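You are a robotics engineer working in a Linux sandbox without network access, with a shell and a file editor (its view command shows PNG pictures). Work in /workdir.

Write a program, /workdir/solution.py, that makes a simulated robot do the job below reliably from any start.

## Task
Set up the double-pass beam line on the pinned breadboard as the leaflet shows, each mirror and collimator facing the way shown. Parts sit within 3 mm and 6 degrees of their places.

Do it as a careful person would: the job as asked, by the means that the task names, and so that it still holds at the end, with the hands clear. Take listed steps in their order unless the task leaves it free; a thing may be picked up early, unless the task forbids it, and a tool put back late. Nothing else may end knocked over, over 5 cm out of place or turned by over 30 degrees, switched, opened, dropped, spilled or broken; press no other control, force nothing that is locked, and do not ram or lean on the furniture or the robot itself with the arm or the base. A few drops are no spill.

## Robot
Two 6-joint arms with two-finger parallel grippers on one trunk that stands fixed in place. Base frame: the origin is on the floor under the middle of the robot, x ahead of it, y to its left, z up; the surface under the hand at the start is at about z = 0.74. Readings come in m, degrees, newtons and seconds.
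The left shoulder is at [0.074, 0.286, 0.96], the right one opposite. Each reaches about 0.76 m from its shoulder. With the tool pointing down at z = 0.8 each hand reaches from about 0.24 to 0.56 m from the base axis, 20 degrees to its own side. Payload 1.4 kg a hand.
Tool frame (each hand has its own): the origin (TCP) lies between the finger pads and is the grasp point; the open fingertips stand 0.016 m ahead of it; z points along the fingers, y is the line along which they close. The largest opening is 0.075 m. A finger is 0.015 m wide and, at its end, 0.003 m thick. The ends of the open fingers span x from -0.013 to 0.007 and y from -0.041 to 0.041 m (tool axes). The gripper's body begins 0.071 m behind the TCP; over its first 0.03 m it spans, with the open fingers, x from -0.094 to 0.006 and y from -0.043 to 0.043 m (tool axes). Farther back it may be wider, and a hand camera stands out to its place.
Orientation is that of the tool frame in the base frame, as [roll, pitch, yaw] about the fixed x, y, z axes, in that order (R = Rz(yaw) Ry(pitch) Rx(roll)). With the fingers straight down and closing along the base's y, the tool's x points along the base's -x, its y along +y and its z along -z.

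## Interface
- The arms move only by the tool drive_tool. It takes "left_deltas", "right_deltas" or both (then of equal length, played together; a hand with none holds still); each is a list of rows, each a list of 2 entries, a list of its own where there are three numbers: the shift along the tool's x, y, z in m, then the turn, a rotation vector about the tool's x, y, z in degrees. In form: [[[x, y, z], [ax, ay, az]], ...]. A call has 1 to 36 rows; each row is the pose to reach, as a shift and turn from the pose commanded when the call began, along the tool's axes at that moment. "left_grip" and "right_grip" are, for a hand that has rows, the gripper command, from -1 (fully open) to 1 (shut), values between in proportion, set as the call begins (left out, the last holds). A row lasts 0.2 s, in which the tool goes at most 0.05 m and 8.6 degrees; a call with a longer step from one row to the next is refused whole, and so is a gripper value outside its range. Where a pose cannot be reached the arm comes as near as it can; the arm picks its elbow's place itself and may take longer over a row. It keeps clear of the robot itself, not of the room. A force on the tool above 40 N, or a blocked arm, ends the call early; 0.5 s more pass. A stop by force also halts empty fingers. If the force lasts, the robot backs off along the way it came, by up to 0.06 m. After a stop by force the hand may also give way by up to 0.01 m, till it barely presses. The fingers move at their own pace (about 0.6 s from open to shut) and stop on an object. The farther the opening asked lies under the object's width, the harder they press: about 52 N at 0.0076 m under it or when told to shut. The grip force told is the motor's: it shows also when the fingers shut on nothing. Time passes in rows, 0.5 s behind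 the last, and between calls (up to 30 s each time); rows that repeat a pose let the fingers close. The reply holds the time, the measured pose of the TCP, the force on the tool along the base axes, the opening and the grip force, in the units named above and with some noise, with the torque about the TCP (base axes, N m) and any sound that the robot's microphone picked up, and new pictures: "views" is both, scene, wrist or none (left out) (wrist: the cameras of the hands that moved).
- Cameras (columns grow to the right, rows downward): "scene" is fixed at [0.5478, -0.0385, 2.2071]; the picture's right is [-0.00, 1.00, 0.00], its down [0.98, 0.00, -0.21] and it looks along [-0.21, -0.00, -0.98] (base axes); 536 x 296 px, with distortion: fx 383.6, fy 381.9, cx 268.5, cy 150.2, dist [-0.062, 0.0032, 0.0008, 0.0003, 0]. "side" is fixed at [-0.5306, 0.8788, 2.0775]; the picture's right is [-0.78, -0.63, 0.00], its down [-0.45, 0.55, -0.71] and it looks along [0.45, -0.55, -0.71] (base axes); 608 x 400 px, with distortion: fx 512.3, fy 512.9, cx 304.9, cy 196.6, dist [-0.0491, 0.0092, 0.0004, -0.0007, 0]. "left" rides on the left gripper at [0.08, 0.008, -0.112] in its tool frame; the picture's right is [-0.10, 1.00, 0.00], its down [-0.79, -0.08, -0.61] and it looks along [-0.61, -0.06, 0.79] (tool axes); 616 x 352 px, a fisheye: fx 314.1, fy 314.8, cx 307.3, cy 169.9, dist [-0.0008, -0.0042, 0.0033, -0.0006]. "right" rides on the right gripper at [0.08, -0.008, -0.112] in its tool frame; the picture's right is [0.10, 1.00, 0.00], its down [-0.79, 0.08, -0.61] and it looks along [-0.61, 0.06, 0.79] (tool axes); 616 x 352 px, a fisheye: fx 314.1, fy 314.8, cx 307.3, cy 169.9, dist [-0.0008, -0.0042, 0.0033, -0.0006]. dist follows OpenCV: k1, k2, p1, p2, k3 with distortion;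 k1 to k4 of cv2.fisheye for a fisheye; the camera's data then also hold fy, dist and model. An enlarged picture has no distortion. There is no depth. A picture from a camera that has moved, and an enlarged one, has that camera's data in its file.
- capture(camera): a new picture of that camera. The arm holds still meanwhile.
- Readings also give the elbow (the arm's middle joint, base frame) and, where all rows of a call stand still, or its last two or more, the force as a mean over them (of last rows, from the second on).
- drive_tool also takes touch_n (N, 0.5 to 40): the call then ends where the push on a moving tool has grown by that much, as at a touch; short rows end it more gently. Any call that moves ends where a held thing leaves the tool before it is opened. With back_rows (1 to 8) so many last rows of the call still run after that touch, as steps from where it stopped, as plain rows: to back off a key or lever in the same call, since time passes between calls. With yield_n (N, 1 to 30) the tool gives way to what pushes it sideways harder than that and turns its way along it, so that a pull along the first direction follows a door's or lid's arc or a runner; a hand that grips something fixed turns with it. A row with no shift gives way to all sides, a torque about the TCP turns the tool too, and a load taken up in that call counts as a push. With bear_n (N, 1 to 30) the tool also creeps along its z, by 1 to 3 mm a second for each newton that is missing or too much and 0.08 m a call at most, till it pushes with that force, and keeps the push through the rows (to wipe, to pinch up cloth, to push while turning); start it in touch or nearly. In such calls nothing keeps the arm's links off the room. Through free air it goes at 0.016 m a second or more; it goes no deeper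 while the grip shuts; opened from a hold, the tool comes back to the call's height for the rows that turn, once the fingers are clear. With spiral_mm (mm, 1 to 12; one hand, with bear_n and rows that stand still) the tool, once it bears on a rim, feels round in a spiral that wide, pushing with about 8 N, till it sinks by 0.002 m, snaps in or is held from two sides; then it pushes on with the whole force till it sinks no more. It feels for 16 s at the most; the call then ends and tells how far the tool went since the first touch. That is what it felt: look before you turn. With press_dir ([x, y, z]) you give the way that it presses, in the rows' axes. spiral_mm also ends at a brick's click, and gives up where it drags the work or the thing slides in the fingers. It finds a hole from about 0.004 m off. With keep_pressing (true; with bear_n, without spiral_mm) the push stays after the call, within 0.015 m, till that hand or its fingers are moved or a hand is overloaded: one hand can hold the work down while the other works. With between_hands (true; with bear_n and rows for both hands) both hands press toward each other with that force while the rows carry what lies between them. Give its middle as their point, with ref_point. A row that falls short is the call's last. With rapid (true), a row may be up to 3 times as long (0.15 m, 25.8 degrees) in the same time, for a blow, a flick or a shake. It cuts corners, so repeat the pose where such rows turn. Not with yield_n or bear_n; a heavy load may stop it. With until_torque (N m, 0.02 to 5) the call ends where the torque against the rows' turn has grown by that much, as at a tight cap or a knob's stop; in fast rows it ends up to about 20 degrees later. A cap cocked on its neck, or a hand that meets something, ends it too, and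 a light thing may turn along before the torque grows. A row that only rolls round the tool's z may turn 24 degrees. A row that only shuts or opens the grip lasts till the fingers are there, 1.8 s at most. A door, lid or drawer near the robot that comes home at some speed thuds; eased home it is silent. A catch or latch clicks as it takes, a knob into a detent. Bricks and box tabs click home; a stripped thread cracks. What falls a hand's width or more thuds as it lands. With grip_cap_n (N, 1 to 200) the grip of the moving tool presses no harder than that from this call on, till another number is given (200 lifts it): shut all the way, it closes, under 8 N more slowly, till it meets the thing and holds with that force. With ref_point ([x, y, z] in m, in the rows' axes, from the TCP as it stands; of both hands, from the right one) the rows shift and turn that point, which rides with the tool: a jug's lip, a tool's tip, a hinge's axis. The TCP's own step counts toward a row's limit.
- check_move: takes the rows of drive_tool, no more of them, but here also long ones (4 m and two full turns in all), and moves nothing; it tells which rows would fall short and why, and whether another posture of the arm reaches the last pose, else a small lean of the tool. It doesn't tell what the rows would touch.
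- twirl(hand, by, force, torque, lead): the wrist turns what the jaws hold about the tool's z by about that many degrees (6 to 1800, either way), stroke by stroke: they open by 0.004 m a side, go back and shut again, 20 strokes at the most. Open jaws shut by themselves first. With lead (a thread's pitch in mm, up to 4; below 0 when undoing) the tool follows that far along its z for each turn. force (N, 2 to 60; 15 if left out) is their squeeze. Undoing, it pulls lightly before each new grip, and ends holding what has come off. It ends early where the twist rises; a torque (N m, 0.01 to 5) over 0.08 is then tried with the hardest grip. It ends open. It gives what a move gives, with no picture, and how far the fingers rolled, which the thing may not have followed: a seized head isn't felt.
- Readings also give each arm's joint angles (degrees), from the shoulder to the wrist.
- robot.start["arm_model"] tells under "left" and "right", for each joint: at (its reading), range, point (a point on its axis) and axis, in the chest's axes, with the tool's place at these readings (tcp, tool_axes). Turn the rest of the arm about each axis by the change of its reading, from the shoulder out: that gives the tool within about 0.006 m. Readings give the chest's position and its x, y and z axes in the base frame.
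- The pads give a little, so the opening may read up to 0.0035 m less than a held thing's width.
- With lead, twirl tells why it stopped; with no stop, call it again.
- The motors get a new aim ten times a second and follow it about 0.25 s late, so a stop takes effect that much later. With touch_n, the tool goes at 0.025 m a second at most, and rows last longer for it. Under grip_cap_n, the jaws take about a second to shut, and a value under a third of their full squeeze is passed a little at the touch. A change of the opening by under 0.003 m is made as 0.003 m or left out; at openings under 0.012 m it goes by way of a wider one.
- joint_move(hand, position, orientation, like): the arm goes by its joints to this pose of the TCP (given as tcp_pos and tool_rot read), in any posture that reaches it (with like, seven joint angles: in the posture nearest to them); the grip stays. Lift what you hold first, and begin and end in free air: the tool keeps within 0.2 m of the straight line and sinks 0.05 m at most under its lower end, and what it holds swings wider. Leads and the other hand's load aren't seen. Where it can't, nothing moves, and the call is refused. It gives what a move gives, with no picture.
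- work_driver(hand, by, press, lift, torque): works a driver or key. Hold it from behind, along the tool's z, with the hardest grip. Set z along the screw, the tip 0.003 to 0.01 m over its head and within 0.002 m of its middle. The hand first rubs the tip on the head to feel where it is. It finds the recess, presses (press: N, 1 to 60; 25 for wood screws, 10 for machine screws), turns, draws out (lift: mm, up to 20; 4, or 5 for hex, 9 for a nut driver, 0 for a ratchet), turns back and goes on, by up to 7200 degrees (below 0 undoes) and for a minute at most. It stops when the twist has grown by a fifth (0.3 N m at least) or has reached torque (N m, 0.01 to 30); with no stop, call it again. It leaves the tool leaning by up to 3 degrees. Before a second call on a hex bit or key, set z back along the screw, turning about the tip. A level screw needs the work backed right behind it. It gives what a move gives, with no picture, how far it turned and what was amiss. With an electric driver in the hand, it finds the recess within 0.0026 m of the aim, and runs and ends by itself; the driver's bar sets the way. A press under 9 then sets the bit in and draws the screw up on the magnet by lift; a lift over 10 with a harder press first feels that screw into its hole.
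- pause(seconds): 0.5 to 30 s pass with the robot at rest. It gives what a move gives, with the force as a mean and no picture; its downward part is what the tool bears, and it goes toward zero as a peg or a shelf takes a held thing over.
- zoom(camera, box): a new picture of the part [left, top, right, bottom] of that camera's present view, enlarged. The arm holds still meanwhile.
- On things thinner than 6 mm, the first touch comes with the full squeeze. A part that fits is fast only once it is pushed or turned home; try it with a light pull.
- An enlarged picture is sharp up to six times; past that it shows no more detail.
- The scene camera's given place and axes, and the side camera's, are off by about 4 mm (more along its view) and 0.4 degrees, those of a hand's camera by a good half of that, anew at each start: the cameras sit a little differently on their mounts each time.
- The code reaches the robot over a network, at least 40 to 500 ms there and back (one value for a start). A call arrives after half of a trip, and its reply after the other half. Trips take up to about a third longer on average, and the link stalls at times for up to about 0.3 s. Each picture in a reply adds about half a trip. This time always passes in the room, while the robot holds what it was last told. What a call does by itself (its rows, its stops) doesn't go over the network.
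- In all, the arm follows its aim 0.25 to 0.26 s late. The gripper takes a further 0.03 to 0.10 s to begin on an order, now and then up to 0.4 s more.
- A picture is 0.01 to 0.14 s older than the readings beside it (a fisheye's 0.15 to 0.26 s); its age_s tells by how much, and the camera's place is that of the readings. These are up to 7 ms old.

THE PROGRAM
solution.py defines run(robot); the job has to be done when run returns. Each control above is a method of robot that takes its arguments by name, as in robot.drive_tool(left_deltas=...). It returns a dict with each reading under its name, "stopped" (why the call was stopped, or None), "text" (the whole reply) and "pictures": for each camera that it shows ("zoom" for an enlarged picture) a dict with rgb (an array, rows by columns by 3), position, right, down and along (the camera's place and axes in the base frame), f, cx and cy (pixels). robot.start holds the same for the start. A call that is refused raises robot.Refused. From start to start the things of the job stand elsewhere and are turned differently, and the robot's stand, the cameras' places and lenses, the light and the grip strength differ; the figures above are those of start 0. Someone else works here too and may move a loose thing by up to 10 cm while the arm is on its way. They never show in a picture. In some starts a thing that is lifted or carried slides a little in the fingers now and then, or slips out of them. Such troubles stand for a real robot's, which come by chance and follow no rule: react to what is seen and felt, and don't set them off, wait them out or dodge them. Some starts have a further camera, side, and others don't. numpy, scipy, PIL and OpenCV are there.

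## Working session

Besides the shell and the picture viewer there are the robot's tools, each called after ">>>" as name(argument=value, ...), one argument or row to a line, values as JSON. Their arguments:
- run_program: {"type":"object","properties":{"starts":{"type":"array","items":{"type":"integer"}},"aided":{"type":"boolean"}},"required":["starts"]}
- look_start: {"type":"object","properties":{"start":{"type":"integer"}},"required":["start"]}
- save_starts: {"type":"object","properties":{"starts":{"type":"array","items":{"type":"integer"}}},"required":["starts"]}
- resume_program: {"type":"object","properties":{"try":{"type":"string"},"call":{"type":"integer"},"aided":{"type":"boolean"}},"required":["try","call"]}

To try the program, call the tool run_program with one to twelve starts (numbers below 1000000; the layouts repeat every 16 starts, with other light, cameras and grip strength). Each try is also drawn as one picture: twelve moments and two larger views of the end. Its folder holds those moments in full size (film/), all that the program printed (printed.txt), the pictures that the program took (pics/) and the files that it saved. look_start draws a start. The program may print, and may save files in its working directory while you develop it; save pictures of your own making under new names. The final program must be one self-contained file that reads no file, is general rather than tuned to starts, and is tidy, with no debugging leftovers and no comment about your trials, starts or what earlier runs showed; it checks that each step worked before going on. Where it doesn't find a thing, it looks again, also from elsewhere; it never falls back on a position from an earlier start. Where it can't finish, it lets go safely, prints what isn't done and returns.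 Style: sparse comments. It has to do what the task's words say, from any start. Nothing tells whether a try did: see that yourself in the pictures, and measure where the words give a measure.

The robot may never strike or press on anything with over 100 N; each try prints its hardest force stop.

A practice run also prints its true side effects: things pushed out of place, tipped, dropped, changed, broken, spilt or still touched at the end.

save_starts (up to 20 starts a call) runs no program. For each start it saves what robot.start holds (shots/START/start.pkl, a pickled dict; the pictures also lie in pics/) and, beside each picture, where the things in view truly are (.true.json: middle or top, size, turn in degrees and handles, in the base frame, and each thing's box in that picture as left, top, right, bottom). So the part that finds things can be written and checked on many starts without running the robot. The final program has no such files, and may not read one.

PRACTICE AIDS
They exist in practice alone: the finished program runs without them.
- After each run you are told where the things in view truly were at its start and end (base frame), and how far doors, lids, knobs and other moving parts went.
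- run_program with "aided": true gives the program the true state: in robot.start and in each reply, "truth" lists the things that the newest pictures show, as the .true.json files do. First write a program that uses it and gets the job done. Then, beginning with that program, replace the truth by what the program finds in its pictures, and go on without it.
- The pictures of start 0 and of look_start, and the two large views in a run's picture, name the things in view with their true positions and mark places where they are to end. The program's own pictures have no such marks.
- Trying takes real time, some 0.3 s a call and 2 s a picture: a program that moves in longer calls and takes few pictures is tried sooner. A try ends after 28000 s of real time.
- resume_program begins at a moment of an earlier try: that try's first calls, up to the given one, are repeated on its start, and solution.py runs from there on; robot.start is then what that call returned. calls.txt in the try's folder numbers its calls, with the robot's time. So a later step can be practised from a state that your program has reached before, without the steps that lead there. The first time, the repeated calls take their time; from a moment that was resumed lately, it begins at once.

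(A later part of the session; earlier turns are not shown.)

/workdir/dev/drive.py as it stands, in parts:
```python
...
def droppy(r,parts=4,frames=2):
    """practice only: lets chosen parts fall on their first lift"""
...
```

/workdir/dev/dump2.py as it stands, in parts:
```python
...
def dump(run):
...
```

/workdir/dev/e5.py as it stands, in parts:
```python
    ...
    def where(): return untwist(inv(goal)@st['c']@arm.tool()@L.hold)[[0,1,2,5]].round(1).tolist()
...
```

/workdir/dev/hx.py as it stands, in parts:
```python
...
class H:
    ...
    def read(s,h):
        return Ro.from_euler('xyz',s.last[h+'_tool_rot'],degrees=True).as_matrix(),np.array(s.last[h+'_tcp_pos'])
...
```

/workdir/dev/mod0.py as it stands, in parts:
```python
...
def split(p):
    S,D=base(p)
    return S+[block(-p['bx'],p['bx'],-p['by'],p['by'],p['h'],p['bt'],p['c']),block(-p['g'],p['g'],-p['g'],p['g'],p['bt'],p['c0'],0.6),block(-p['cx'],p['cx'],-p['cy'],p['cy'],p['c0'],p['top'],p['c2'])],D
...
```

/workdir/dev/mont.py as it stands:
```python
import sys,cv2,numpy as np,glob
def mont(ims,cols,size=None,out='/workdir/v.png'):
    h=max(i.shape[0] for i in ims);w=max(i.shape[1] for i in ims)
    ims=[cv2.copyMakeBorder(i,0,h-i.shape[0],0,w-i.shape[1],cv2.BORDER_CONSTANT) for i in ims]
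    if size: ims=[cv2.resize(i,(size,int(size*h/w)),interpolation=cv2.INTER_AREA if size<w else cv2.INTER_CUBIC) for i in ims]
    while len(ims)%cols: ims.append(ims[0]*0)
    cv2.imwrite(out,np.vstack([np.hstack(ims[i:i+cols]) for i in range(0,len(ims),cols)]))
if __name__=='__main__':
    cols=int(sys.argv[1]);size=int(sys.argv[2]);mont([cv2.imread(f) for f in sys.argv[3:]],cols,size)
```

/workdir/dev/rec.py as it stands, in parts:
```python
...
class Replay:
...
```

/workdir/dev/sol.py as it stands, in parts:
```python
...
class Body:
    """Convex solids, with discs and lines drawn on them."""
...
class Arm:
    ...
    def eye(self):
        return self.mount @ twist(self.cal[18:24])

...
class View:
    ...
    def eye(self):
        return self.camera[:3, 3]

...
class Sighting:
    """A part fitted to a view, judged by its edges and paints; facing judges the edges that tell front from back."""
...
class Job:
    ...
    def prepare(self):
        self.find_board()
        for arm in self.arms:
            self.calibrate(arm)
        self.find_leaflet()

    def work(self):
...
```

```bash
cd /workdir; sed -n '1,19p;182,187p;245,272p;578,642p' runs/033_start135/log.txt | cut -c1-260; grep -n "FIXTURES\b" src/p2*.py src/p4a*.py; grep -n "FIXTURES =" -A14 src/p2*.py; grep -n "def ground" -A8 src/*.py; grep -n "def on_board" -A4 src/*.py
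```

```text
[32 55s] cal right [-0.39 -0.14 -0.61  1.83 -1.71 -3.66] [ 0.16  2.39 -2.39  0.14 -0.03 -0.07] [0.38 0.28 0.15 0.03 0.04 0.03]
[58 100s] cal left [ 0.37 -0.52  0.35 -0.77  2.24  2.26] [ 1.03 -0.21  0.89 -0.04  0.18  0.08] [0.29 0.47 0.42 0.03 0.05 0.03]
[61 109s] leaflet [172.  96. -12.   0.   0.   7.]
[130 178s]  identify [-50. 331.] ['modulator'] None
[132 187s]  identify [-50. 331.] ['modulator'] None
[134 196s]  identify [-50. 331.] ['modulator'] None
[137 208s]  identify [  66. -259.] ['modulator'] None
[139 215s]  identify [  69. -300.] ['modulator'] None
[142 229s]  identify [-50. 331.] ['modulator'] None
[145 241s]  identify [  66. -259.] ['modulator'] None
[147 248s]  identify [  69. -300.] ['modulator'] None
[149 255s]  identify [  -8. -336.] ['modulator'] ('modulator', array([ -40., -349.,   39.]), 2, 0.78)
[151 259s]  sight modulator 0.33 [ 3.06 -2.47 -0.63  0.33  0.43  3.35] z 39.5
[151 260s] !! verify: the modulator is not where it was seen
[154 268s]  identify [ -59. -336.] ['modulator'] ('modulator', array([ -64., -348.,   39.]), 3, 0.74)
[156 272s]  sight modulator 0.71 [-3.51 -2.19  0.82  0.37  3.81 -0.69] z 38.9
[156 272s]  VERIFY modulator True
[156 272s] survey missing [] [('output', -137, -45, -30, 0.75), ('isolat', -191, -129, 66, 0.71), ('holder', -171, 72, 82, 0.66), ('holder', -168, -205, 42, 0.57), ('foldin', -214, -304, -160, 0.58), ('splitt', 126, -214, 32, 0.75), ('red fr', 31, -314, -90, 0
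[156 279s] 
== CARRY ('splitter>3 r c1.0 tilt16/15 w24 room29/60', 'rest', 0, 0, [126.0, -214.0])
[325 621s]  sight splitter 0.27 [-0.96  1.34  0.01  0.88 -0.3  -0.82] z -11.9
[325 621s] !! perform: the splitter is not where it was seen
[369 656s] survey missing [] [('output', -137, -45, -30, 0.75), ('isolat', -191, -129, 66, 0.71), ('foldin', -214, -304, -160, 0.58), ('red fr', 31, -314, -90, 0.68), ('blue f', 31, -266, -90, 0.59), ('yellow', -41, -266, -90, 0.69), ('green ', -41, -314, -90,
[369 657s] 
== CARRY ('splitter>3 l c1.5 tilt30/30 w24 room60/23', 'rest', 0, 0, [-56.0, 338.0])
== CARRY ('modulato>None r c7.5 tilt12/38 w24 room48/34', 'rest', 3, 3, [-57.0, -348.0])
[435 791s]  sight modulator 0.49 [ 3.17  0.02  0.45 -0.05  0.25  0.16] z 38.9
[436 798s] 
== CARRY ('modulato>None r c10.7 tilt8/48 w24 room70/27', 'rest', 3, 3, [-57.0, -351.0])
[439 802s]  sight modulator 0.67 [ 1.1  -0.1   0.16 -0.04 -0.09  0.19] z 38.9
[441 805s]  reach mm [ 0.6  -0.92  1.46] give 0.016
[442 806s]  sight modulator 0.62 [-0.29 -0.54  0.07 -0.12  0.27 -0.09] z 38.9
[443 808s]  home_in True 1 nudges [ 0.2  -0.05  0.15]
[444 809s]  reach mm [-0.12  0.39  0.57] give 0.019
[444 809s]  home_in True 0 nudges [ 0.09 -0.12  0.12]
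[445 810s]  grip 0 -> 0.0
[446 810s]  grip 36 -> 36.0
[446 810s] !! perform: the modulator was not gripped squarely
[447 816s] 
== CARRY ('modulato>None r c14.9 tilt8/48 w24 room70/27', 'rest', 3, 3, [-56.0, -352.0])
[450 821s]  sight modulator 0.73 [ 0.34 -0.15  0.1   0.14  0.02  0.11] z 38.8
[452 824s]  reach mm [-1.68  0.43 -1.33] give 0.024
[453 825s]  sight modulator 0.63 [-0.76 -0.23 -0.04 -0.05  0.25 -0.11] z 38.8
[453 825s]  home_in True 0 nudges [-0.28 -0.28 -0.4 ]
[454 826s]  reach mm [ 0.39 -0.4   0.88] give 0.023
[454 826s]  home_in True 0 nudges [ 0.13  0.03 -0.09]
[455 827s]  grip 0 -> 0.0
[456 828s]  grip 36 -> 36.0
[456 828s] !! perform: the modulator was not gripped squarely
[457 833s] 
== CARRY ('modulato>None r c19.2 tilt8/48 w24 room70/27', 'rest', 3, 3, [-56.0, -352.0])
[460 838s]  sight modulator 0.72 [ 0.58  1.04 -0.14  0.01 -0.23  0.12] z 38.8
[462 841s]  reach mm [ 0.1  -0.49 -0.63] give 0.022
== CARRY None
[775 1460s]  board ('0.66 n725', [-0.25, -0.34, -0.78, 0.09, -0.06, -0.07], [0.18, 0.06, 0.22, 0.11, 0.15, 0.09])
[775 1460s]  sight input collimator 0.73 [ 0.07 -0.49  0.56 -0.   -0.2  -0.29] z 0.6
[775 1460s]  JUDGE input collimator 0 0 True
[775 1460s]  sight isolator 0.74 [-0.08  0.12  0.01  0.    0.11 -0.18] z 0.0
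[775 1460s]  sight holder 0.67 [ 0.4   0.56  0.59  0.02 -0.03  0.12] z 0.6
[775 1460s]  sight red frame 0.88 [-0.01 -0.24  0.15 -0.   -0.03  0.74] z 8.1
[777 1463s]  board ('0.97 n121', [0.23, 0.04, -0.27, -0.04, 0.05, 0.04], [0.76, 0.36, 0.83, 0.22, 0.25, 0.25])
[777 1463s]  sight splitter 0.72 [ 0.02  1.18  0.14 -0.    0.02 -0.88] z 0.1
[777 1463s]  JUDGE splitter 3 3 True
[777 1463s]  sight holder 0.61 [ 0.47  0.98  0.1  -0.02 -0.06  0.37] z 0.1
[777 1463s]  sight holder 0.60 [ 0.34  0.82 -0.06 -0.02 -0.04  0.26] z -0.1
[777 1463s]  sight blue frame 0.90 [-0.01 -0.49 -0.13 -0.   -0.    0.34] z 7.9
[777 1463s]  sight yellow frame 0.88 [ 0.23 -0.61 -0.18 -0.01 -0.02 -0.17] z 7.8
[777 1464s]  sight green frame 0.89 [ 0.07 -0.69  0.09  0.03  0.06  0.61] z 8.1
[781 1473s]  board ('0.57 n1058', [0.57, -0.33, -0.02, 0.01, -0.13, 0.08], [0.1, 0.04, 0.19, 0.08, 0.1, 0.04])
[781 1473s]  sight iris 0.73 [-0.06  0.02  0.19 -0.02 -0.03 -0.06] z 0.2
[781 1473s]  JUDGE iris 7 7 True
[781 1473s]  sight end mirror 0.65 [-0.94 -0.06 -0.15  0.17  0.1  -0.1 ] z -0.1
[785 1482s]  board ('0.88 n268', [-0.67, -0.33, 1.02, -0.06, 0.02, 0.01], [0.45, 0.19, 0.6, 0.13, 0.28, 0.09])
[785 1483s]  sight folding mirror 0.65 [ 0.07 -0.27  0.01 -0.08 -0.1   0.03] z 0.0
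[785 1483s]  JUDGE folding mirror 9 9 True
[785 1483s]  sight holder 0.63 [-0.45 -0.36  0.18  0.02  0.05 -0.1 ] z 0.2
[789 1491s]  board ('0.75 n350', [-0.15, -0.58, 0.05, 0.0, 0.06, -0.15], [0.11, 0.12, 0.2, 0.13, 0.12, 0.06])
[789 1492s]  sight shutter 0.78 [0.12 0.54 0.04 0.07 0.12 0.13] z 0.0
[789 1492s]  JUDGE shutter 11 11 True
[789 1492s]  sight output collimator 0.69 [ 0.47 -0.62 -0.43 -0.2   0.01 -0.11] z -0.4
[789 1492s] INSPECTED undone ['modulator']
[791 1495s]  sight modulator 0.61 [-0.96  0.14 -0.2  -0.06 -0.43  0.52] z 39.0
[791 1495s]  VERIFY modulator True
[798 1501s] survey missing [] [('modula', -61, -348, -90, 0.74)]
[798 1501s] 
== CARRY None
[800 1506s]  board ('0.66 n736', [0.64, 0.49, -0.99, 0.12, -0.07, 0.05], [0.17, 0.06, 0.21, 0.11, 0.15, 0.09])
[800 1506s]  sight input collimator 0.74 [ 0.07 -0.44  0.5  -0.02 -0.13 -0.39] z 0.5
[800 1506s]  JUDGE input collimator 0 0 True
[800 1506s]  sight isolator 0.74 [-0.1   0.17  0.07 -0.    0.09 -0.21] z 0.1
[800 1506s]  sight holder 0.67 [ 0.4   0.55  0.59  0.02 -0.01  0.12] z 0.6
[800 1506s]  sight red frame 0.89 [-0.03 -0.2   0.13 -0.01 -0.02  0.71] z 8.1
[802 1509s]  board ('0.98 n122', [0.41, 0.18, -0.16, -0.04, 0.04, 0.06], [0.77, 0.36, 0.84, 0.22, 0.25, 0.25])
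[802 1509s]  sight splitter 0.72 [ 0.1   0.73 -0.09 -0.    0.02 -0.88] z -0.1
[802 1509s]  JUDGE splitter 3 3 True
[802 1509s]  sight holder 0.61 [ 0.44  0.96  0.11 -0.01 -0.04  0.39] z 0.1
[802 1509s]  sight holder 0.59 [ 0.29  0.83  0.   -0.02 -0.01  0.2 ] z 0.0
[802 1509s]  sight blue frame 0.89 [ 0.02 -0.4  -0.13 -0.    0.    0.36] z 7.9
[802 1509s]  sight yellow frame 0.88 [ 0.29 -0.54 -0.15 -0.01 -0.02 -0.13] z 7.8
[802 1510s]  sight green frame 0.89 [ 0.09 -0.61  0.14  0.03  0.03  0.66] z 8.1
[806 1520s]  board ('0.57 n1049', [0.26, -0.02, -0.03, -0.02, -0.12, 0.15], [0.1, 0.04, 0.19, 0.07, 0.1, 0.04])
[806 1520s]  sight iris 0.73 [-0.07 -0.    0.2  -0.01 -0.03 -0.1 ] z 0.2
[806 1520s]  JUDGE iris 7 7 True
[806 1520s]  sight end mirror 0.66 [-0.79  0.14 -0.29  0.75 -0.7   0.29] z -0.3
[810 1530s]  board ('0.67 n1815', [0.43, -0.14, -0.57, -0.01, -0.06, 0.03], [0.07, 0.03, 0.07, 0.03, 0.06, 0.03])
[810 1530s]  sight folding mirror 0.68 [-0.2   0.38  0.01  0.03  0.02  0.2 ] z 0.0
[810 1530s]  JUDGE folding mirror 9 9 True
[810 1530s]  sight holder 0.63 [-0.34 -0.31  0.57  0.02  0.03  0.13] z 0.6
[814 1540s]  board ('0.86 n286', [-0.13, 0.02, 0.14, 0.05, 0.06, -0.11], [0.12, 0.15, 0.24, 0.17, 0.13, 0.06])
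[814 1540s]  sight shutter 0.82 [ 0.05  0.61  0.09  0.08  0.07 -0.07] z 0.1
[814 1540s]  JUDGE shutter 11 11 True
[814 1540s]  sight output collimator 0.68 [ 0.48 -0.81 -0.47 -0.21  0.04 -0.07] z -0.5
[814 1540s] INSPECTED undone ['modulator']
[816 1544s]  sight modulator 0.38 [-1.92 -2.47  0.25 -0.04  0.35  1.88] z 39.0
[816 1544s] !! verify: the modulator is not where it was seen
[825 1553s] survey missing [] [('modula', 126, -214, 32, 0.67)]
[825 1554s] 
== CARRY ('modulato>4 r c0.5 tilt15/15 w24 room31/74', 'rest', 0, 0, [126.0, -214.0])
src/p2_models.py:55:FIXTURES = Body([block(-2000, 2000, -2000, 2000, -500, TABLE), block(-79, 79, -194, 194, TABLE, PIN_HEIGHT),
55:FIXTURES = Body([block(-2000, 2000, -2000, 2000, -500, TABLE), block(-79, 79, -194, 194, TABLE, PIN_HEIGHT),
56-                 RACK.corners, block(0, 140, 385, 1200, TABLE, 45), block(-260, 0, 405, 1200, TABLE, 5),
57-                 block(170, 600, 440, 1200, TABLE, 300), block(-260, 460, -1500, -380, TABLE, 97),
58-                 block(400, 900, -2000, 2000, TABLE, 2000)])
59-# In the robot's own frame: its deck, and the room that it keeps round the deck and the shoulders.
60-DECK = Body([block(-300, 162, -520, 520, 0, 863)])
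61-TRUNK = Body([block(-300, 168, -520, 520, 0, 875)] + [rod(2, 0, 1100, 60, y, 85, 8) for y in (-300, 0, 300)])
62-LEAFLET_SLOPE = 28
63-LEAFLET_PICTURES = [[(-193, 27), (-10, 27), (-10, 102), (-193, 102)], [(192, 62), (36, 26), (7, 68), (165, 102)]]
64-
65-
66-HUES = {'red': 359, 'orange': 28, 'gold': 39, 'yellow': 49, 'green': 136, 'teal': 188, 'blue': 223, 'purple': 265}
67-PAINTS = [*HUES, 'black', 'metal']
68-
69-
src/p2_models.py:74:def ground(point):
src/p2_models.py-75-    """The height of the top that lies under a point."""
src/p2_models.py-76-    return 0 if on_board(point) else RACK_FLOOR if RACK.distance(np.r_[point[:2], TABLE + 1]) < 0 else TABLE
src/p2_models.py-77-
src/p2_models.py-78-
src/p2_models.py-79-def leaflet_stand(half_width):
src/p2_models.py-80-    return Body([np.array([(x, y, z) for y in (-half_width, half_width)
src/p2_models.py-81-                           for x, z in ((0, 0), (140, 265), (200, 265), (200, 0))], float)])
src/p2_models.py-82-
src/p2_models.py:70:def on_board(point, margin=0):
src/p2_models.py-71-    return abs(point[0]) < 79 + margin and abs(point[1]) < 194 + margin
src/p2_models.py-72-
src/p2_models.py-73-
src/p2_models.py-74-def ground(point):
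```

```bash
cd /workdir; cat src/p4a*.py; cat dev/pic.py; cat dev/rec.py | head -80; cat dev/res.py
```

```text
# ---------------------------------------------------------------- seeing

class View:
    def __init__(self, picture, camera, hand):
        self.rgb, self.f, self.middle = picture['rgb'], picture['f'], np.array([picture['cx'], picture['cy']])
        self.camera, self.hand = camera, hand
        self.size = np.array(self.rgb.shape[1::-1])
        self.image = cv2.GaussianBlur(np.sqrt(self.rgb.astype(np.float32) / 255 + 0.02), (0, 0), 0.8)
        self.grain = 1.3 * np.percentile(norm(self.image[::4, 2::4][:, :99] - self.image[::4, ::4][:, :99]), 30) / 2

    @property
    def eye(self):
        return self.camera[:3, 3]

    @cached_property
    def white(self):
        """The bench's colour."""
        colours = self.rgb[::4, ::4].reshape(-1, 3).astype(np.float32)
        light = colours.min(1)
        low, high = np.percentile(light, (65, 90))
        return np.median(colours[(light >= low) & (light <= high)], 0) + 1

    def move(self, T):
        self.camera, self.hand = T @ self.camera, [(body, T @ at, margin) for body, at, margin in self.hand]

    def bare(self):
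        """The same view, with nothing taken to be hidden by the robot."""
        view = copy(self)
        view.hand = []
        return view

    def pixels(self, P):
        C = apply(inv(self.camera), P)
        return self.middle + self.f * C[..., :2] / np.maximum(C[..., 2:], 1)

    def on_level(self, u, z):
        """The points at height z that show at these pixels."""
        ray = np.insert((u - self.middle) / self.f, 2, 1, -1) @ self.camera[:3, :3].T
        return self.eye + ray * (z - self.eye[2]) / np.minimum(ray[..., 2:], -0.05)

    def scale(self, point):
        return self.f / max(apply(inv(self.camera), point)[2], 30)

    def shows(self, P, covers=(), border=5):
        u = self.pixels(P)
        inside = ((u > border) & (u < self.size - 1 - border)).all(1)
        inside[inside] = ~hidden(P[inside], self.eye, list(covers) + self.hand)
        return inside

    def sample(self, u, image=None):
        u = np.asarray(u, np.float32)
        return cv2.remap(self.image if image is None else image, u[..., 0], u[..., 1], cv2.INTER_LINEAR,
                         borderMode=cv2.BORDER_REPLICATE)

    def edges_of(self, body, T, covers=()):
        P, D, kind = body.seen_edges(apply(inv(T), self.eye))
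        keep = self.shows(apply(T, P), covers)
        return P[keep], D[keep], kind[keep]

    def edge_offsets(self, T, edges, reach):
        """How far the picture's edges lie from a body's, how clear they are, and the slopes by its pose."""
        P, D, kind = edges
        u = self.pixels(apply(T, P))
        along = unit(self.pixels(apply(T, P + 0.1 * D)) - u)
        across = np.c_[-along[:, 1], along[:, 0]]
        reach = int(np.ceil(reach)) + 1
        line = u[:, None] + np.arange(-reach - 4, reach + 5)[:, None] * across[:, None]
        lanes = np.array([self.sample(line + k * along[:, None]) for k in (-2, 0, 2)])
        profile = lanes.mean(0)
        step = norm(profile[:, 5:-3] - profile[:, 3:-5]) / 2
        red = profile[..., 0]
        if reach > 9:
            red = np.where(kind[:, None] == Body.RED_LINE, red - profile[..., 1], red)
        ridge = np.maximum(red[:, 4:-4] - np.maximum(red[:, :-8], red[:, 8:]), 0) + 0.3 * (
            red[:, 4:-4] - (red[:, 3:-5] + red[:, 5:-3]) / 2)
        response = np.where(kind[:, None] >= Body.LINE, np.where(ridge > 0.015, ridge / 2.5, 0), step)
        inner, offsets = response[:, 1:-1], np.arange(1 - reach, reach)
        merit = (np.minimum(inner, 0.03) + 0.15 * inner) * np.exp(-(offsets / reach) ** 2)
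        merit *= (inner >= response[:, :-2]) & (inner >= response[:, 2:]) & (inner > self.grain)
        rows, best = np.arange(len(u)), merit.argmax(1)
        low, peak, high = (response[rows, best + k] for k in range(3))
        offset = offsets[best] + np.clip(0.5 * (low - high) / np.minimum(low - 2 * peak + high, -1e-9), -0.5, 0.5)
        askew = norm(lanes[2, rows, best + 5] - lanes[0, rows, best + 5]) / 4
        weight = np.clip((peak - 1.5 * askew - self.grain) / 0.02, 0, 1) * (merit[rows, best] > 0)
        seen = inv(self.camera) @ T
        C = apply(seen, P)
        slope = np.c_[across, -(across * C[:, :2]).sum(1) / C[:, 2]] * (self.f / C[:, 2:]) @ seen[:3, :3]
        return offset, weight, np.c_[slope, np.cross(P, slope) * RAD]


class Fit:
    """The pose of a body that best explains the edges in a view."""

    def __init__(self, view, body, start, doubt, reaches, covers=(), expected=None):
        self.T, self.score, self.count, self.cov = start, 0.0, 0, doubt
        expected, prior = start if expected is None else expected, inv(doubt)
        for k, reach in enumerate(reaches):
            if k % 3 == 0:
                edges = view.edges_of(body, self.T, covers)
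            fine = ((edges[2] == Body.LINE) & (reach > 9)) | ((edges[2] == Body.CREASE) & (reach > 6))
            used = [column[~fine] for column in edges]
            if len(used[0]) < 12:
                self.score = 0.0
                return
            offset, weight, J = view.edge_offsets(self.T, used, reach)
            trust = np.where(used[2] == Body.CREASE, 0.4, 1.0)
            x, strayed = np.zeros(6), untwist(inv(expected) @ self.T)
            for _ in range(4):
                w = trust * weight / (1 + ((offset - J @ x) / max(0.6, 0.3 * reach)) ** 2) ** 2 / max(1, reach / 2) ** 2
                information = J.T @ (J * w[:, None])
                x = np.linalg.solve(information + prior, J.T @ (w * offset) - prior @ strayed)
            self.T = self.T @ twist(x)
            self.cov = inv(information + np.eye(6) * 1e-4)
            self.support = np.sqrt(weight) * np.exp(-0.5 * ((offset - J @ x) / 1.1) ** 2)
            self.score, self.count, self.edges = np.average(self.support, weights=trust), len(offset), used


def narrowing(reach):
    reaches = [2, 2]
    while reaches[0] < reach:
        reaches.insert(0, reaches[0] * 1.4)
    return reaches


def board_guesses(view, span):
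    """Poses within span of the origin where a dark plate with red lines shows."""
    cell, half = 3.0, np.array([105, 219])
    axes = [np.arange(-n, n + 1) * cell for n in ((half + span) // cell).astype(int)]
    P = np.stack([*np.meshgrid(*axes, indexing='ij'), np.zeros((len(axes[0]), len(axes[1])))], -1)
    valid = view.shows(P.reshape(-1, 3)).reshape(P.shape[:2])
    colour = view.sample(view.pixels(P))
    dark = np.clip((0.8 - colour.mean(2) / np.percentile(view.image, 80)) / 0.08, -1, 1) * valid
    redness = view.image[..., 0] - view.image[..., 1]
    redness = cv2.dilate(cv2.morphologyEx(redness, cv2.MORPH_TOPHAT, np.ones((7, 7))), np.ones((5, 5)))
    red = np.clip(view.sample(view.pixels(P), redness) / 0.05 - 0.4, 0, 1) * (dark > 0)
    x, y = np.meshgrid(*[np.arange(-n, n + 1) * cell for n in half // cell], indexing='ij')
    found = []
    for yaw in range(-12, 13, 3) if span > 100 else (-3, 0, 3):
        u, v, _ = np.moveaxis(apply(turn('z', -yaw), np.stack([x, y, 0 * x], -1)), -1, 0)
        outside = np.maximum(abs(u) - 79, abs(v) - 194)
        plate = np.where(outside < 0, 0.4 + 0.6 * (outside > -20), -1.0 * (outside < 20))
        beam = sum(np.exp(-(np.maximum(abs(u - (a[0] + b[0]) / 2) - abs(a[0] - b[0]) / 2, 0) ** 2 + np.maximum(
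            abs(v - (a[1] + b[1]) / 2) - abs(a[1] - b[1]) / 2, 0) ** 2) / 50) for a, b in BEAM)
        match = sum(cv2.matchTemplate(a.astype(np.float32), b.astype(np.float32), cv2.TM_CCORR)
                    for a, b in ((dark, plate), (red, 6 * beam)))
        i, j = np.unravel_index(match.argmax(), match.shape)
        centre = (np.array([i, j]) - (np.array(match.shape) - 1) / 2) * cell
        found.append((match[i, j], shift(*centre) @ turn('z', yaw)))
    return [T for _, T in sorted(found, key=lambda f: -f[0])[:2]]


def fit_board(view, doubt, covers=(), clarity=0.45):
    """The board's fit in a view, or None."""
    def attempt(start, reach):
        fit = Fit(view, BOARD, start, doubt, narrowing(reach * view.scale(start[:3, 3])), covers)
        if not fit.score:
            return []
        _, directions, kinds = fit.edges
        lines = [fit.support[(kinds == Body.LINE) & (abs(directions[:, k]) > 0.9)] for k in (0, 1)]
        return [fit] if all(len(line) > 8 and line.mean() > clarity for line in lines) else []

    sure = np.sqrt(doubt.diagonal()[:3].sum())
    fits = attempt(np.eye(4), 2 * sure + 2) if sure < 6 else []
    if not fits or fits[0].score < 0.75:
        for start, reach in product(board_guesses(view, 50), (6, 14)):
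            fits += attempt(start, reach)
    return max(fits, key=lambda fit: fit.score, default=None)


class Overhead:
    """The fixed camera above the bench."""

    def __init__(self, robot, arms):
        self.robot, self.arms, self.lens = robot, arms, robot.start['pictures']['scene']
        self.stand = arms[0].stand

    def look(self, point, width):
        """An enlarged picture of a square of the bench."""
        C = apply(inv(self.stand @ picture_pose(self.lens)), point)
        shape = np.array(self.lens['rgb'].shape[1::-1])
        size = (shape * min(width * self.lens['f'] / C[2] / shape[1], 1)).astype(int)
        centre = (self.lens['cx'], self.lens['cy']) + self.lens['f'] * C[:2] / C[2]
        corner = np.clip(centre - size / 2, 0, shape - size).round().astype(int)
        picture = self.robot.zoom(camera='scene', box=[*corner.tolist(), *(corner + size).tolist()])['pictures']['zoom']
        return View(picture, self.stand @ picture_pose(picture), [c for arm in self.arms for c in arm.covers(12)])


"""pic.py run:call ... : the raw pictures of these calls"""
from rec import *
import cv2
from mont import mont
def pictures(run,ns):
    f=open(f'/workdir/runs/{run}/calls.pkl','rb');pickle.load(f);n=0;out={}
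    while n<max(ns):
        name,k,o=pickle.load(f)
        if isinstance(o,tuple): continue
        n+=1
        if n in ns: out[n]=o
    return out
if __name__=='__main__':
    ims=[]
    for a in sys.argv[1:]:
        run,n=a.split(':');o=pictures(run,[int(n)])[int(n)];im=np.ascontiguousarray((255*(o['pictures']['zoom']['rgb'][::-1,::-1,::-1]/255.)**.8).astype(np.uint8));cv2.putText(im,a[4:],(5,24),0,.8,(0,255,255),2);ims.append(im)
    mont(ims,3,460)
import pickle,time,sys,traceback,numpy as np
np.set_printoptions(precision=2,suppress=True,linewidth=200)
class Rec:
    def __init__(s,r): s.r=r;s.start=r.start;s.Refused=r.Refused;s.f=open('calls.pkl','wb');pickle.dump(r.start,s.f);s.n=0;s.truth=r.start.get('truth');s.t=0
    def __getattr__(s,name):
        def call(**kw):
            t=time.time()
            try: out=getattr(s.r,name)(**kw)
            except s.Refused as e:
                pickle.dump((name,kw,('refused',str(e))),s.f);raise
            s.t+=time.time()-t
            s.n+=1;pickle.dump((name,kw,out),s.f);s.f.flush()
            if out.get('truth'): s.truth=out['truth']
            return out
        return call
class Refused(Exception): pass
class Replay:
    Refused=Refused
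    def __init__(s,run): s.f=open(f'/workdir/runs/{run}/calls.pkl','rb');s.start=pickle.load(s.f);s.n=0;s.truth=s.start.get('truth')
    def __getattr__(s,name):
        def call(**kw):
            n,k,out=pickle.load(s.f);s.n+=1;s.kw=k
            assert n==name,(s.n,n,name)
            if isinstance(out,tuple): raise Refused(out[1])
            if out.get('truth'): s.truth=out['truth']
            return out
        return call
"""rebuilds the job's state at call N of a recorded run (with that run's code), then hands over to the live robot"""
from rec import *
import importlib.util,os
class Reached(BaseException): pass
def rebuild(run,N):
    spec=importlib.util.spec_from_file_location('old',f'/workdir/runs/{run}/sol.py');old=importlib.util.module_from_spec(spec);sys.modules['old']=old;spec.loader.exec_module(old)
    c=f'/workdir/runs/{run}/state{N}.pkl'
    if os.path.exists(c): return old,pickle.load(open(c,'rb'))
    class R(Replay):
        def __getattr__(s,name):
            if s.n>=N: raise Reached
            return Replay.__getattr__(s,name)
    import io,contextlib
    j=old.Job(R(run))
    with contextlib.redirect_stdout(io.StringIO()):
        try: getattr(j,'prepare',int)();j.work()
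        except Reached: pass
    for a in j.arms: a.robot=None
    j.overhead.robot=None
    pickle.dump(j,open(c,'wb'));return old,j
def attach(j,r):
    for a in j.arms: a.robot=r
    j.overhead.robot=r
if __name__=='__main__': old,j=rebuild(sys.argv[1],int(sys.argv[2]));a=j.active;print(a.name,a.load and a.load.part.name,a.q)
```

```bash
cd /workdir/dev; export OMP_NUM_THREADS=1 OPENBLAS_NUM_THREADS=1; python3 pic.py 033_start135:149 033_start135:154 033_start135:156 033_start135:439 033_start135:325 033_start135:791; cat mont.py; grep -n "'modulator'\|'splitter'" ../src/p2*.py; ls
```

```text
import sys,cv2,numpy as np,glob
def mont(ims,cols,size=None,out='/workdir/v.png'):
    h=max(i.shape[0] for i in ims);w=max(i.shape[1] for i in ims)
    ims=[cv2.copyMakeBorder(i,0,h-i.shape[0],0,w-i.shape[1],cv2.BORDER_CONSTANT) for i in ims]
    if size: ims=[cv2.resize(i,(size,int(size*h/w)),interpolation=cv2.INTER_AREA if size<w else cv2.INTER_CUBIC) for i in ims]
    while len(ims)%cols: ims.append(ims[0]*0)
    cv2.imwrite(out,np.vstack([np.hstack(ims[i:i+cols]) for i in range(0,len(ims),cols)]))
if __name__=='__main__':
    cols=int(sys.argv[1]);size=int(sys.argv[2]);mont([cv2.imread(f) for f in sys.argv[3:]],cols,size)
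31:FAR_ROW = ['input collimator', 'isolator', 'holder', 'splitter', 'modulator', 'holder', 'holder', 'iris', 'end mirror']
238:    'modulator': Kind([(block(-11.9, 11.9, -15, 15, 8, 44, 1.4, 0.8), 'purple'),
244:    'splitter': Kind([(block(-11.8, 11.8, -14.5, 14.5, 40.1, 44.9, 1.2), 'metal'),
DROPS.off
__pycache__
an1.py
an2.py
an3.py
an4.py
an5.py
an6.py
an7.py
an8.py
an9.py
bT.pkl
bboard.py
bundle.py
c15.pkl
cal_007_start0.pkl
cal_007_start10.pkl
cal_009_start0.pkl
cal_009_start10.pkl
core0.py
drive.py
dump.py
dump2.py
e1.py
e2.py
e3.py
e4.py
e5.py
e6.py
e7.py
e8.py
e9.py
e90.py
e91.py
ed.py
fake.py
fing.py
green.py
hx.py
kin.py
kin0.py
leaf0.pkl
leaf1.pkl
mod0.py
mont.py
moves.py
o1.txt
o2.txt
pic.py
plot.py
presses.py
rack.pkl
rec.py
refine.py
res.py
show.py
sol.py
sol025.py
sol026.py
solution_run028.py
solution_run032.py
sub.py
t1.py
t10.py
t10s.py
t11.py
t12.py
t13.py
t14.py
t15.py
t16.py
t17.py
t18.py
t19.py
t2.py
t20.py
t21.py
t22.py
t23.py
t24.py
t25.py
t26.py
t27.py
t28.py
t29.py
t3.py
t30.py
t31.py
t32.py
t33.py
t33s.py
t34.py
t35.py
t36.py
t37.py
t38.py
t4.py
t40.py
t41.py
t42.py
t43.py
t5.py
t50.py
t51.py
t52.py
t6.py
t60.py
t61.py
t62.py
t63.py
t64.py
t65.py
t6b.py
t7.py
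t70.py
t71.py
t72.py
t73.py
t74.py
t75.py
t76.py
t8.py
t9.py
truth.py
unused.py
viz.py
wrapper.py
```

View /workdir/v.png

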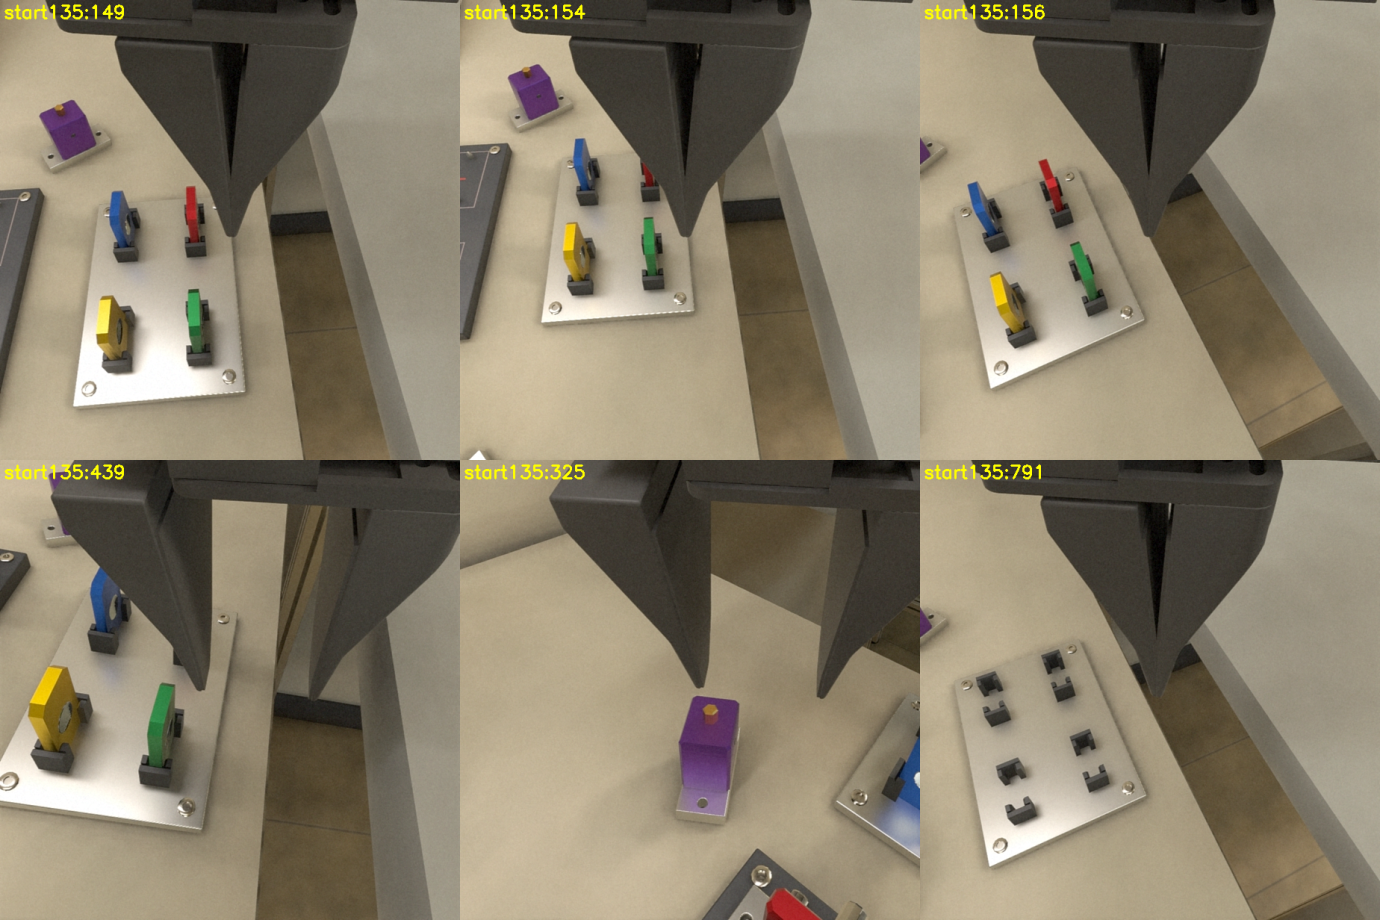

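```bash
cd /workdir/dev; export OMP_NUM_THREADS=1 OPENBLAS_NUM_THREADS=1; ls -d ../runs/*/calls.pkl | cut -d/ -f3 | tr '\n' ' '; df -h /workdir | tail -1
cat > t80.py <<'E'
"""records for each decisive sighting how evenly its edges are borne out"""
from rec import *
import importlib.util,io,contextlib
run=sys.argv[1]
spec=importlib.util.spec_from_file_location('old',f'/workdir/runs/{run}/sol.py');old=importlib.util.module_from_spec(spec);sys.modules['old']=old;spec.loader.exec_module(old)
r=Replay(run);rows=[]
init=old.Sighting.__init__
def f(s,view,name,start,doubt,reach,covers=(),kind=None):
    init(s,view,name,start,doubt,reach,covers,kind)
    if s.score>0.4:
        P,D,k=s.fit.edges;w=np.where(k==old.Body.CREASE,0.4,1);A=(1-D**2)*w[:,None]
        fr=sys._getframe(1);who=[]
        while fr and len(who)<5: who.append(fr.f_code.co_name);fr=fr.f_back
        rows.append(dict(n=r.n,name=name,score=s.score,sup=s.fit.support@A,tot=A.sum(0),T=s.T,who=who,over=view.eye[2]>900,held=kind is not None))
old.Sighting.__init__=f
j=old.Job(r)
if __import__('os').path.exists(f'/workdir/runs/{run}/drops.txt'):
    import drive;drive.Job=old.Job;drive.Trouble=old.Trouble;drive.say=lambda *a:None;drive.droppy(r,*map(int,open(f'/workdir/runs/{run}/drops.txt').read().split()))
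with contextlib.redirect_stdout(io.StringIO()):
    try: j.prepare();j.work()
    except Exception as e: sys.stderr.write(f'{run} ended {r.n} {e!r}\n')
pickle.dump(rows,open(f'/tmp/even_{run}.pkl','wb'));print(run,r.n,len(rows))
E
time (python3 t80.py 033_start135 & python3 t80.py 031_start98; wait)
```

```text
010_start0 010_start6 011_start2 011_start9 012_start2 012_start9 013_start17 013_start19 013_start20 013_start21 013_start22 013_start23 013_start24 013_start27 013_start28 013_start29 013_start30 013_start31 014_start0 015_start12 017_start12 017_start3 018_start12 018_start3 019_start12 019_start3 020_start35 020_start37 020_start40 020_start44 021_start37 022_start37 023_start44 024_start48 024_start50 024_start53 024_start54 024_start56 024_start57 025_start64 025_start65 025_start66 025_start67 025_start68 025_start69 025_start70 025_start71 025_start72 025_start73 025_start75 026_start76 026_start77 026_start78 026_start79 026_start80 026_start81 026_start82 026_start85 026_start86 026_start88 026_start90 026_start91 027_start100 027_start101 027_start102 027_start103 027_start104 027_start105 027_start106 027_start107 027_start96 027_start97 027_start98 027_start99 029_start101 029_start105 029_start106 029_start108 029_start109 029_start110 029_start96 029_start99 030_start101 030_start107 030_start109 030_start111 031_start101 031_start102 031_start103 031_start104 031_start107 031_start98 033_start135 /dev/vda        252G   48G   34G  59% /
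031_start98 1209 652
033_start135 870 623
real	2m54.306s
user	5m32.173s
sys	0m0.940s
```

```bash
cd /workdir/dev; export OMP_NUM_THREADS=1 OPENBLAS_NUM_THREADS=1
nohup sh -c 'echo 031_start101 031_start102 031_start103 031_start104 031_start107 030_start101 030_start107 030_start109 030_start111 029_start101 029_start105 029_start96 | tr " " "\n" | xargs -P2 -n1 python3 t80.py' > o1.txt 2>&1 &
cat > t81.py <<'E'
from rec import *
import glob
rows=[dict(r,run=f[10:-4]) for f in sorted(glob.glob('/tmp/even_*.pkl')) for r in pickle.load(open(f,'rb'))]
for r in rows: r['e']=((r['sup']+float(sys.argv[1]))/(r['tot']+float(sys.argv[2]))).min()
good=[r for r in rows if r['score']>0.43]
e=np.array([r['e']/r['score'] for r in good]);print(len(good),np.percentile(e,(0,.5,1,2,5,10,50)))
for r in sorted(good,key=lambda r:r['e']/r['score'])[:int(sys.argv[3])]: print(r['run'],r['n'],r['name'],'%.2f %.2f'%(r['score'],r['e']),r['tot'].round(),r['T'][:3,3].round(),r['T'][2,2].round(1),r['who'][:3],'over'*int(r['over']))
E
python3 t81.py 0 0 70
```

```text
1241 [0.01 0.16 0.35 0.58 0.72 0.83 0.97]
033_start135 435 modulator 0.49 0.00 [113.  40. 153.] [ -62. -348.   39.] -1.0 ['attempt', 'sight', 'locate'] 
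033_start135 154 modulator 0.73 0.01 [ 93.  27. 120.] [ -63. -348.   41.] -0.9 ['fitted', 'recognise', 'identify'] 
033_start135 154 modulator 0.74 0.02 [ 91.  27. 118.] [ -62. -348.   42.] -0.9 ['fitted', 'recognise', 'identify'] 
033_start135 502 modulator 0.51 0.05 [113.  40. 153.] [ -61. -348.   39.] -1.0 ['attempt', 'sight', 'locate'] 
031_start98 1041 yellow frame 0.54 0.08 [224. 172. 108.] [-202. -141.    1.] 0.0 ['attempt', 'sight', 'locate'] 
033_start135 512 modulator 0.54 0.08 [113.  40. 153.] [ -59. -349.   39.] -1.0 ['attempt', 'sight', 'locate'] 
031_start98 1041 yellow frame 0.55 0.08 [224. 172. 108.] [-202. -141.    2.] 0.0 ['attempt', 'sight', 'locate'] 
033_start135 505 modulator 0.47 0.08 [113.  40. 153.] [ -59. -348.   39.] -1.0 ['attempt', 'sight', 'locate'] 
033_start135 154 modulator 0.71 0.19 [112.  54. 130.] [ -63. -348.   40.] -1.0 ['fitted', 'recognise', 'identify'] 
033_start135 145 modulator 0.45 0.12 [119.  59. 140.] [  15. -251.   30.] -0.7 ['fitted', 'recognise', 'identify'] 
033_start135 154 modulator 0.74 0.21 [114.  46. 124.] [ -64. -348.   39.] -1.0 ['fitted', 'recognise', 'identify'] 
033_start135 149 modulator 0.73 0.24 [134.  69. 161.] [ -37. -349.   39.] -1.0 ['fitted', 'recognise', 'identify'] 
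031_start98 1149 green frame 0.54 0.19 [259. 187. 118.] [ -42. -328.    1.] 0.7 ['fitted', 'recognise', 'identify'] 
033_start135 137 modulator 0.56 0.20 [ 92.  18. 110.] [  31. -294.   40.] -0.9 ['fitted', 'recognise', 'identify'] 
033_start135 139 modulator 0.48 0.17 [106.  35. 141.] [  32. -335.   36.] -0.9 ['fitted', 'recognise', 'identify'] 
033_start135 149 modulator 0.74 0.27 [138.  73. 161.] [ -42. -349.   39.] -1.0 ['fitted', 'recognise', 'identify'] 
033_start135 149 modulator 0.76 0.28 [133.  60. 153.] [ -40. -349.   39.] -1.0 ['fitted', 'recognise', 'identify'] 
031_start98 916 blue frame 0.47 0.18 [181. 170.  67.] [  23. -274.    4.] 0.8 ['fitted', 'recognise', 'identify'] 
031_start98 1149 green frame 0.47 0.18 [309. 229. 144.] [ -74. -316.   32.] -0.7 ['fitted', 'recognise', 'identify'] 
033_start135 228 iris 0.46 0.18 [49. 48. 73.] [  55. -126.    3.] 1.0 ['sight_load', 'sight_goal', 'press'] 
033_start135 149 modulator 0.78 0.40 [149.  84. 161.] [ -40. -349.   39.] -1.0 ['fitted', 'recognise', 'identify'] 
031_start98 1149 green frame 0.62 0.33 [219. 163. 100.] [ -37. -324.   -2.] 0.7 ['fitted', 'recognise', 'identify'] 
031_start98 1049 yellow frame 0.75 0.40 [218. 177.  97.] [-183. -180.  -12.] 1.0 ['attempt', 'sight', 'locate'] 
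033_start135 516 modulator 0.65 0.36 [134.  61. 153.] [ -59. -349.   39.] -1.0 ['attempt', 'sight', 'locate'] 
033_start135 156 modulator 0.71 0.41 [137.  72. 127.] [ -62. -345.   39.] -1.0 ['attempt', 'sight', 'locate'] 
033_start135 228 iris 0.47 0.28 [123.  94. 119.] [  36. -126.    1.] 1.0 ['sight_load', 'sight_goal', 'press'] 
033_start135 228 iris 0.44 0.26 [129.  96. 122.] [  35. -126.    1.] 1.0 ['sight_load', 'sight_goal', 'press'] 
033_start135 228 iris 0.44 0.26 [129.  96. 122.] [  35. -126.    1.] 1.0 ['sight_load', 'sight_goal', 'press'] 
031_start98 916 blue frame 0.50 0.30 [228. 175. 115.] [  -2. -275.   27.] -0.5 ['fitted', 'recognise', 'identify'] 
033_start135 99 holder 0.50 0.30 [292. 241. 201.] [  37. -265.  -12.] 1.0 ['fitted', 'recognise', 'identify'] over
031_start98 1149 green frame 0.55 0.33 [245. 188. 121.] [ -70. -321.   12.] -0.0 ['fitted', 'recognise', 'identify'] 
033_start135 492 modulator 0.65 0.41 [137.  64. 153.] [ -61. -347.   39.] -1.0 ['attempt', 'sight', 'locate'] 
031_start98 1057 yellow frame 0.50 0.32 [ 88. 144. 112.] [ 46. -82.  46.] 1.0 ['sight_load', 'sight_goal', 'seat'] 
031_start98 1149 green frame 0.51 0.33 [227. 183. 100.] [ -70. -323.   10.] 0.0 ['fitted', 'recognise', 'identify'] 
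033_start135 791 modulator 0.61 0.39 [145.  75. 138.] [ -61. -348.   39.] -1.0 ['attempt', 'sight', 'locate'] 
033_start135 439 modulator 0.67 0.44 [142.  69. 153.] [ -61. -349.   39.] -1.0 ['attempt', 'sight', 'locate'] 
033_start135 519 modulator 0.65 0.43 [130.  59. 129.] [ -61. -349.   39.] -1.0 ['attempt', 'sight', 'locate'] 
033_start135 111 holder 0.44 0.29 [294. 243. 201.] [  37. -265.  -12.] 1.0 ['fitted', 'recognise', 'identify'] over
031_start98 1149 green frame 0.45 0.31 [296. 226. 126.] [ -36. -322.   20.] -0.3 ['fitted', 'recognise', 'identify'] 
031_start98 1087 green frame 0.63 0.43 [227. 221. 131.] [ -40. -314.   -4.] 1.0 ['attempt', 'sight', 'locate'] 
031_start98 1087 green frame 0.65 0.44 [227. 221. 131.] [ -40. -314.   -5.] 1.0 ['attempt', 'sight', 'locate'] 
031_start98 1087 green frame 0.65 0.44 [227. 221. 131.] [ -40. -314.   -6.] 1.0 ['attempt', 'sight', 'locate'] 
033_start135 139 modulator 0.52 0.35 [113.  40. 153.] [  33. -336.   35.] -0.8 ['fitted', 'recognise', 'identify'] 
031_start98 1149 green frame 0.63 0.43 [177. 154.  80.] [ -66. -317.   28.] -0.5 ['fitted', 'recognise', 'identify'] 
033_start135 471 modulator 0.65 0.44 [154.  81. 153.] [ -61. -348.   39.] -1.0 ['attempt', 'sight', 'locate'] 
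031_start98 1025 yellow frame 0.87 0.59 [232. 180. 116.] [ -69. -267.   34.] -0.6 ['attempt', 'sight', 'locate'] 
033_start135 149 modulator 0.70 0.48 [139.  76. 144.] [ -19. -350.   35.] -0.6 ['fitted', 'recognise', 'identify'] 
031_start98 1017 yellow frame 0.45 0.31 [309. 229. 144.] [ -52. -258.   37.] -0.9 ['fitted', 'recognise', 'identify'] 
031_start98 1015 yellow frame 0.47 0.32 [308. 224. 139.] [ -82. -278.   36.] -0.4 ['fitted', 'recognise', 'identify'] 
031_start98 76 holder 0.48 0.33 [339. 329. 256.] [ -46. -312.   -6.] 1.0 ['fitted', 'recognise', 'identify'] over
031_start98 1054 yellow frame 0.52 0.36 [ 88. 144. 112.] [ 46. -83.  80.] 1.0 ['sight_load', 'put', 'perform'] 
033_start135 139 modulator 0.52 0.36 [113.  40. 153.] [  33. -336.   35.] -0.8 ['fitted', 'recognise', 'identify'] 
033_start135 482 modulator 0.64 0.45 [154.  81. 153.] [ -61. -349.   39.] -1.0 ['attempt', 'sight', 'locate'] 
033_start135 87 folding mirror 0.54 0.38 [302. 281. 306.] [-77. 250. -12.] 1.0 ['fitted', 'recognise', 'identify'] over
031_start98 579 folding mirror 0.52 0.37 [300. 257. 299.] [-189.   95.  -13.] 1.0 ['fitted', 'recognise', 'locate'] 
033_start135 130 modulator 0.43 0.31 [123.  98. 156.] [-73. 332.  33.] -0.7 ['fitted', 'recognise', 'identify'] 
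033_start135 463 modulator 0.62 0.44 [153.  80. 153.] [ -62. -348.   39.] -1.0 ['attempt', 'sight', 'locate'] 
031_start98 1017 yellow frame 0.70 0.50 [261. 201. 116.] [ -69. -267.   32.] -0.5 ['fitted', 'recognise', 'identify'] 
031_start98 483 modulator 0.49 0.35 [189. 143. 134.] [-142. -340.   16.] -0.1 ['fitted', 'recognise', 'identify'] 
033_start135 701 blue frame 0.62 0.45 [55. 81. 82.] [ 42. -42.   8.] 1.0 ['sight_load', 'sight_goal', 'press'] 
031_start98 1017 yellow frame 0.71 0.51 [262. 202. 116.] [ -69. -267.   32.] -0.5 ['fitted', 'recognise', 'identify'] 
033_start135 485 modulator 0.62 0.44 [154.  81. 153.] [ -60. -348.   39.] -1.0 ['attempt', 'sight', 'locate'] 
031_start98 1049 yellow frame 0.85 0.62 [218. 177.  97.] [-183. -180.  -17.] 1.0 ['attempt', 'sight', 'locate'] 
033_start135 139 modulator 0.49 0.35 [142.  83. 169.] [  37. -339.   26.] -0.4 ['fitted', 'recognise', 'identify'] 
033_start135 453 modulator 0.63 0.46 [154.  81. 153.] [ -61. -348.   39.] -1.0 ['attempt', 'sight', 'locate'] 
031_start98 1017 yellow frame 0.71 0.52 [258. 199. 114.] [ -69. -267.   32.] -0.5 ['fitted', 'recognise', 'identify'] 
033_start135 495 modulator 0.61 0.45 [154.  81. 153.] [ -61. -348.   39.] -1.0 ['attempt', 'sight', 'locate'] 
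031_start98 1017 yellow frame 0.71 0.52 [255. 197. 113.] [ -69. -267.   31.] -0.5 ['fitted', 'recognise', 'identify'] 
033_start135 442 modulator 0.62 0.46 [154.  81. 153.] [ -61. -349.   39.] -1.0 ['attempt', 'sight', 'locate'] 
033_start135 474 modulator 0.63 0.46 [154.  81. 153.] [ -61. -348.   39.] -1.0 ['attempt', 'sight', 'locate'] 
```

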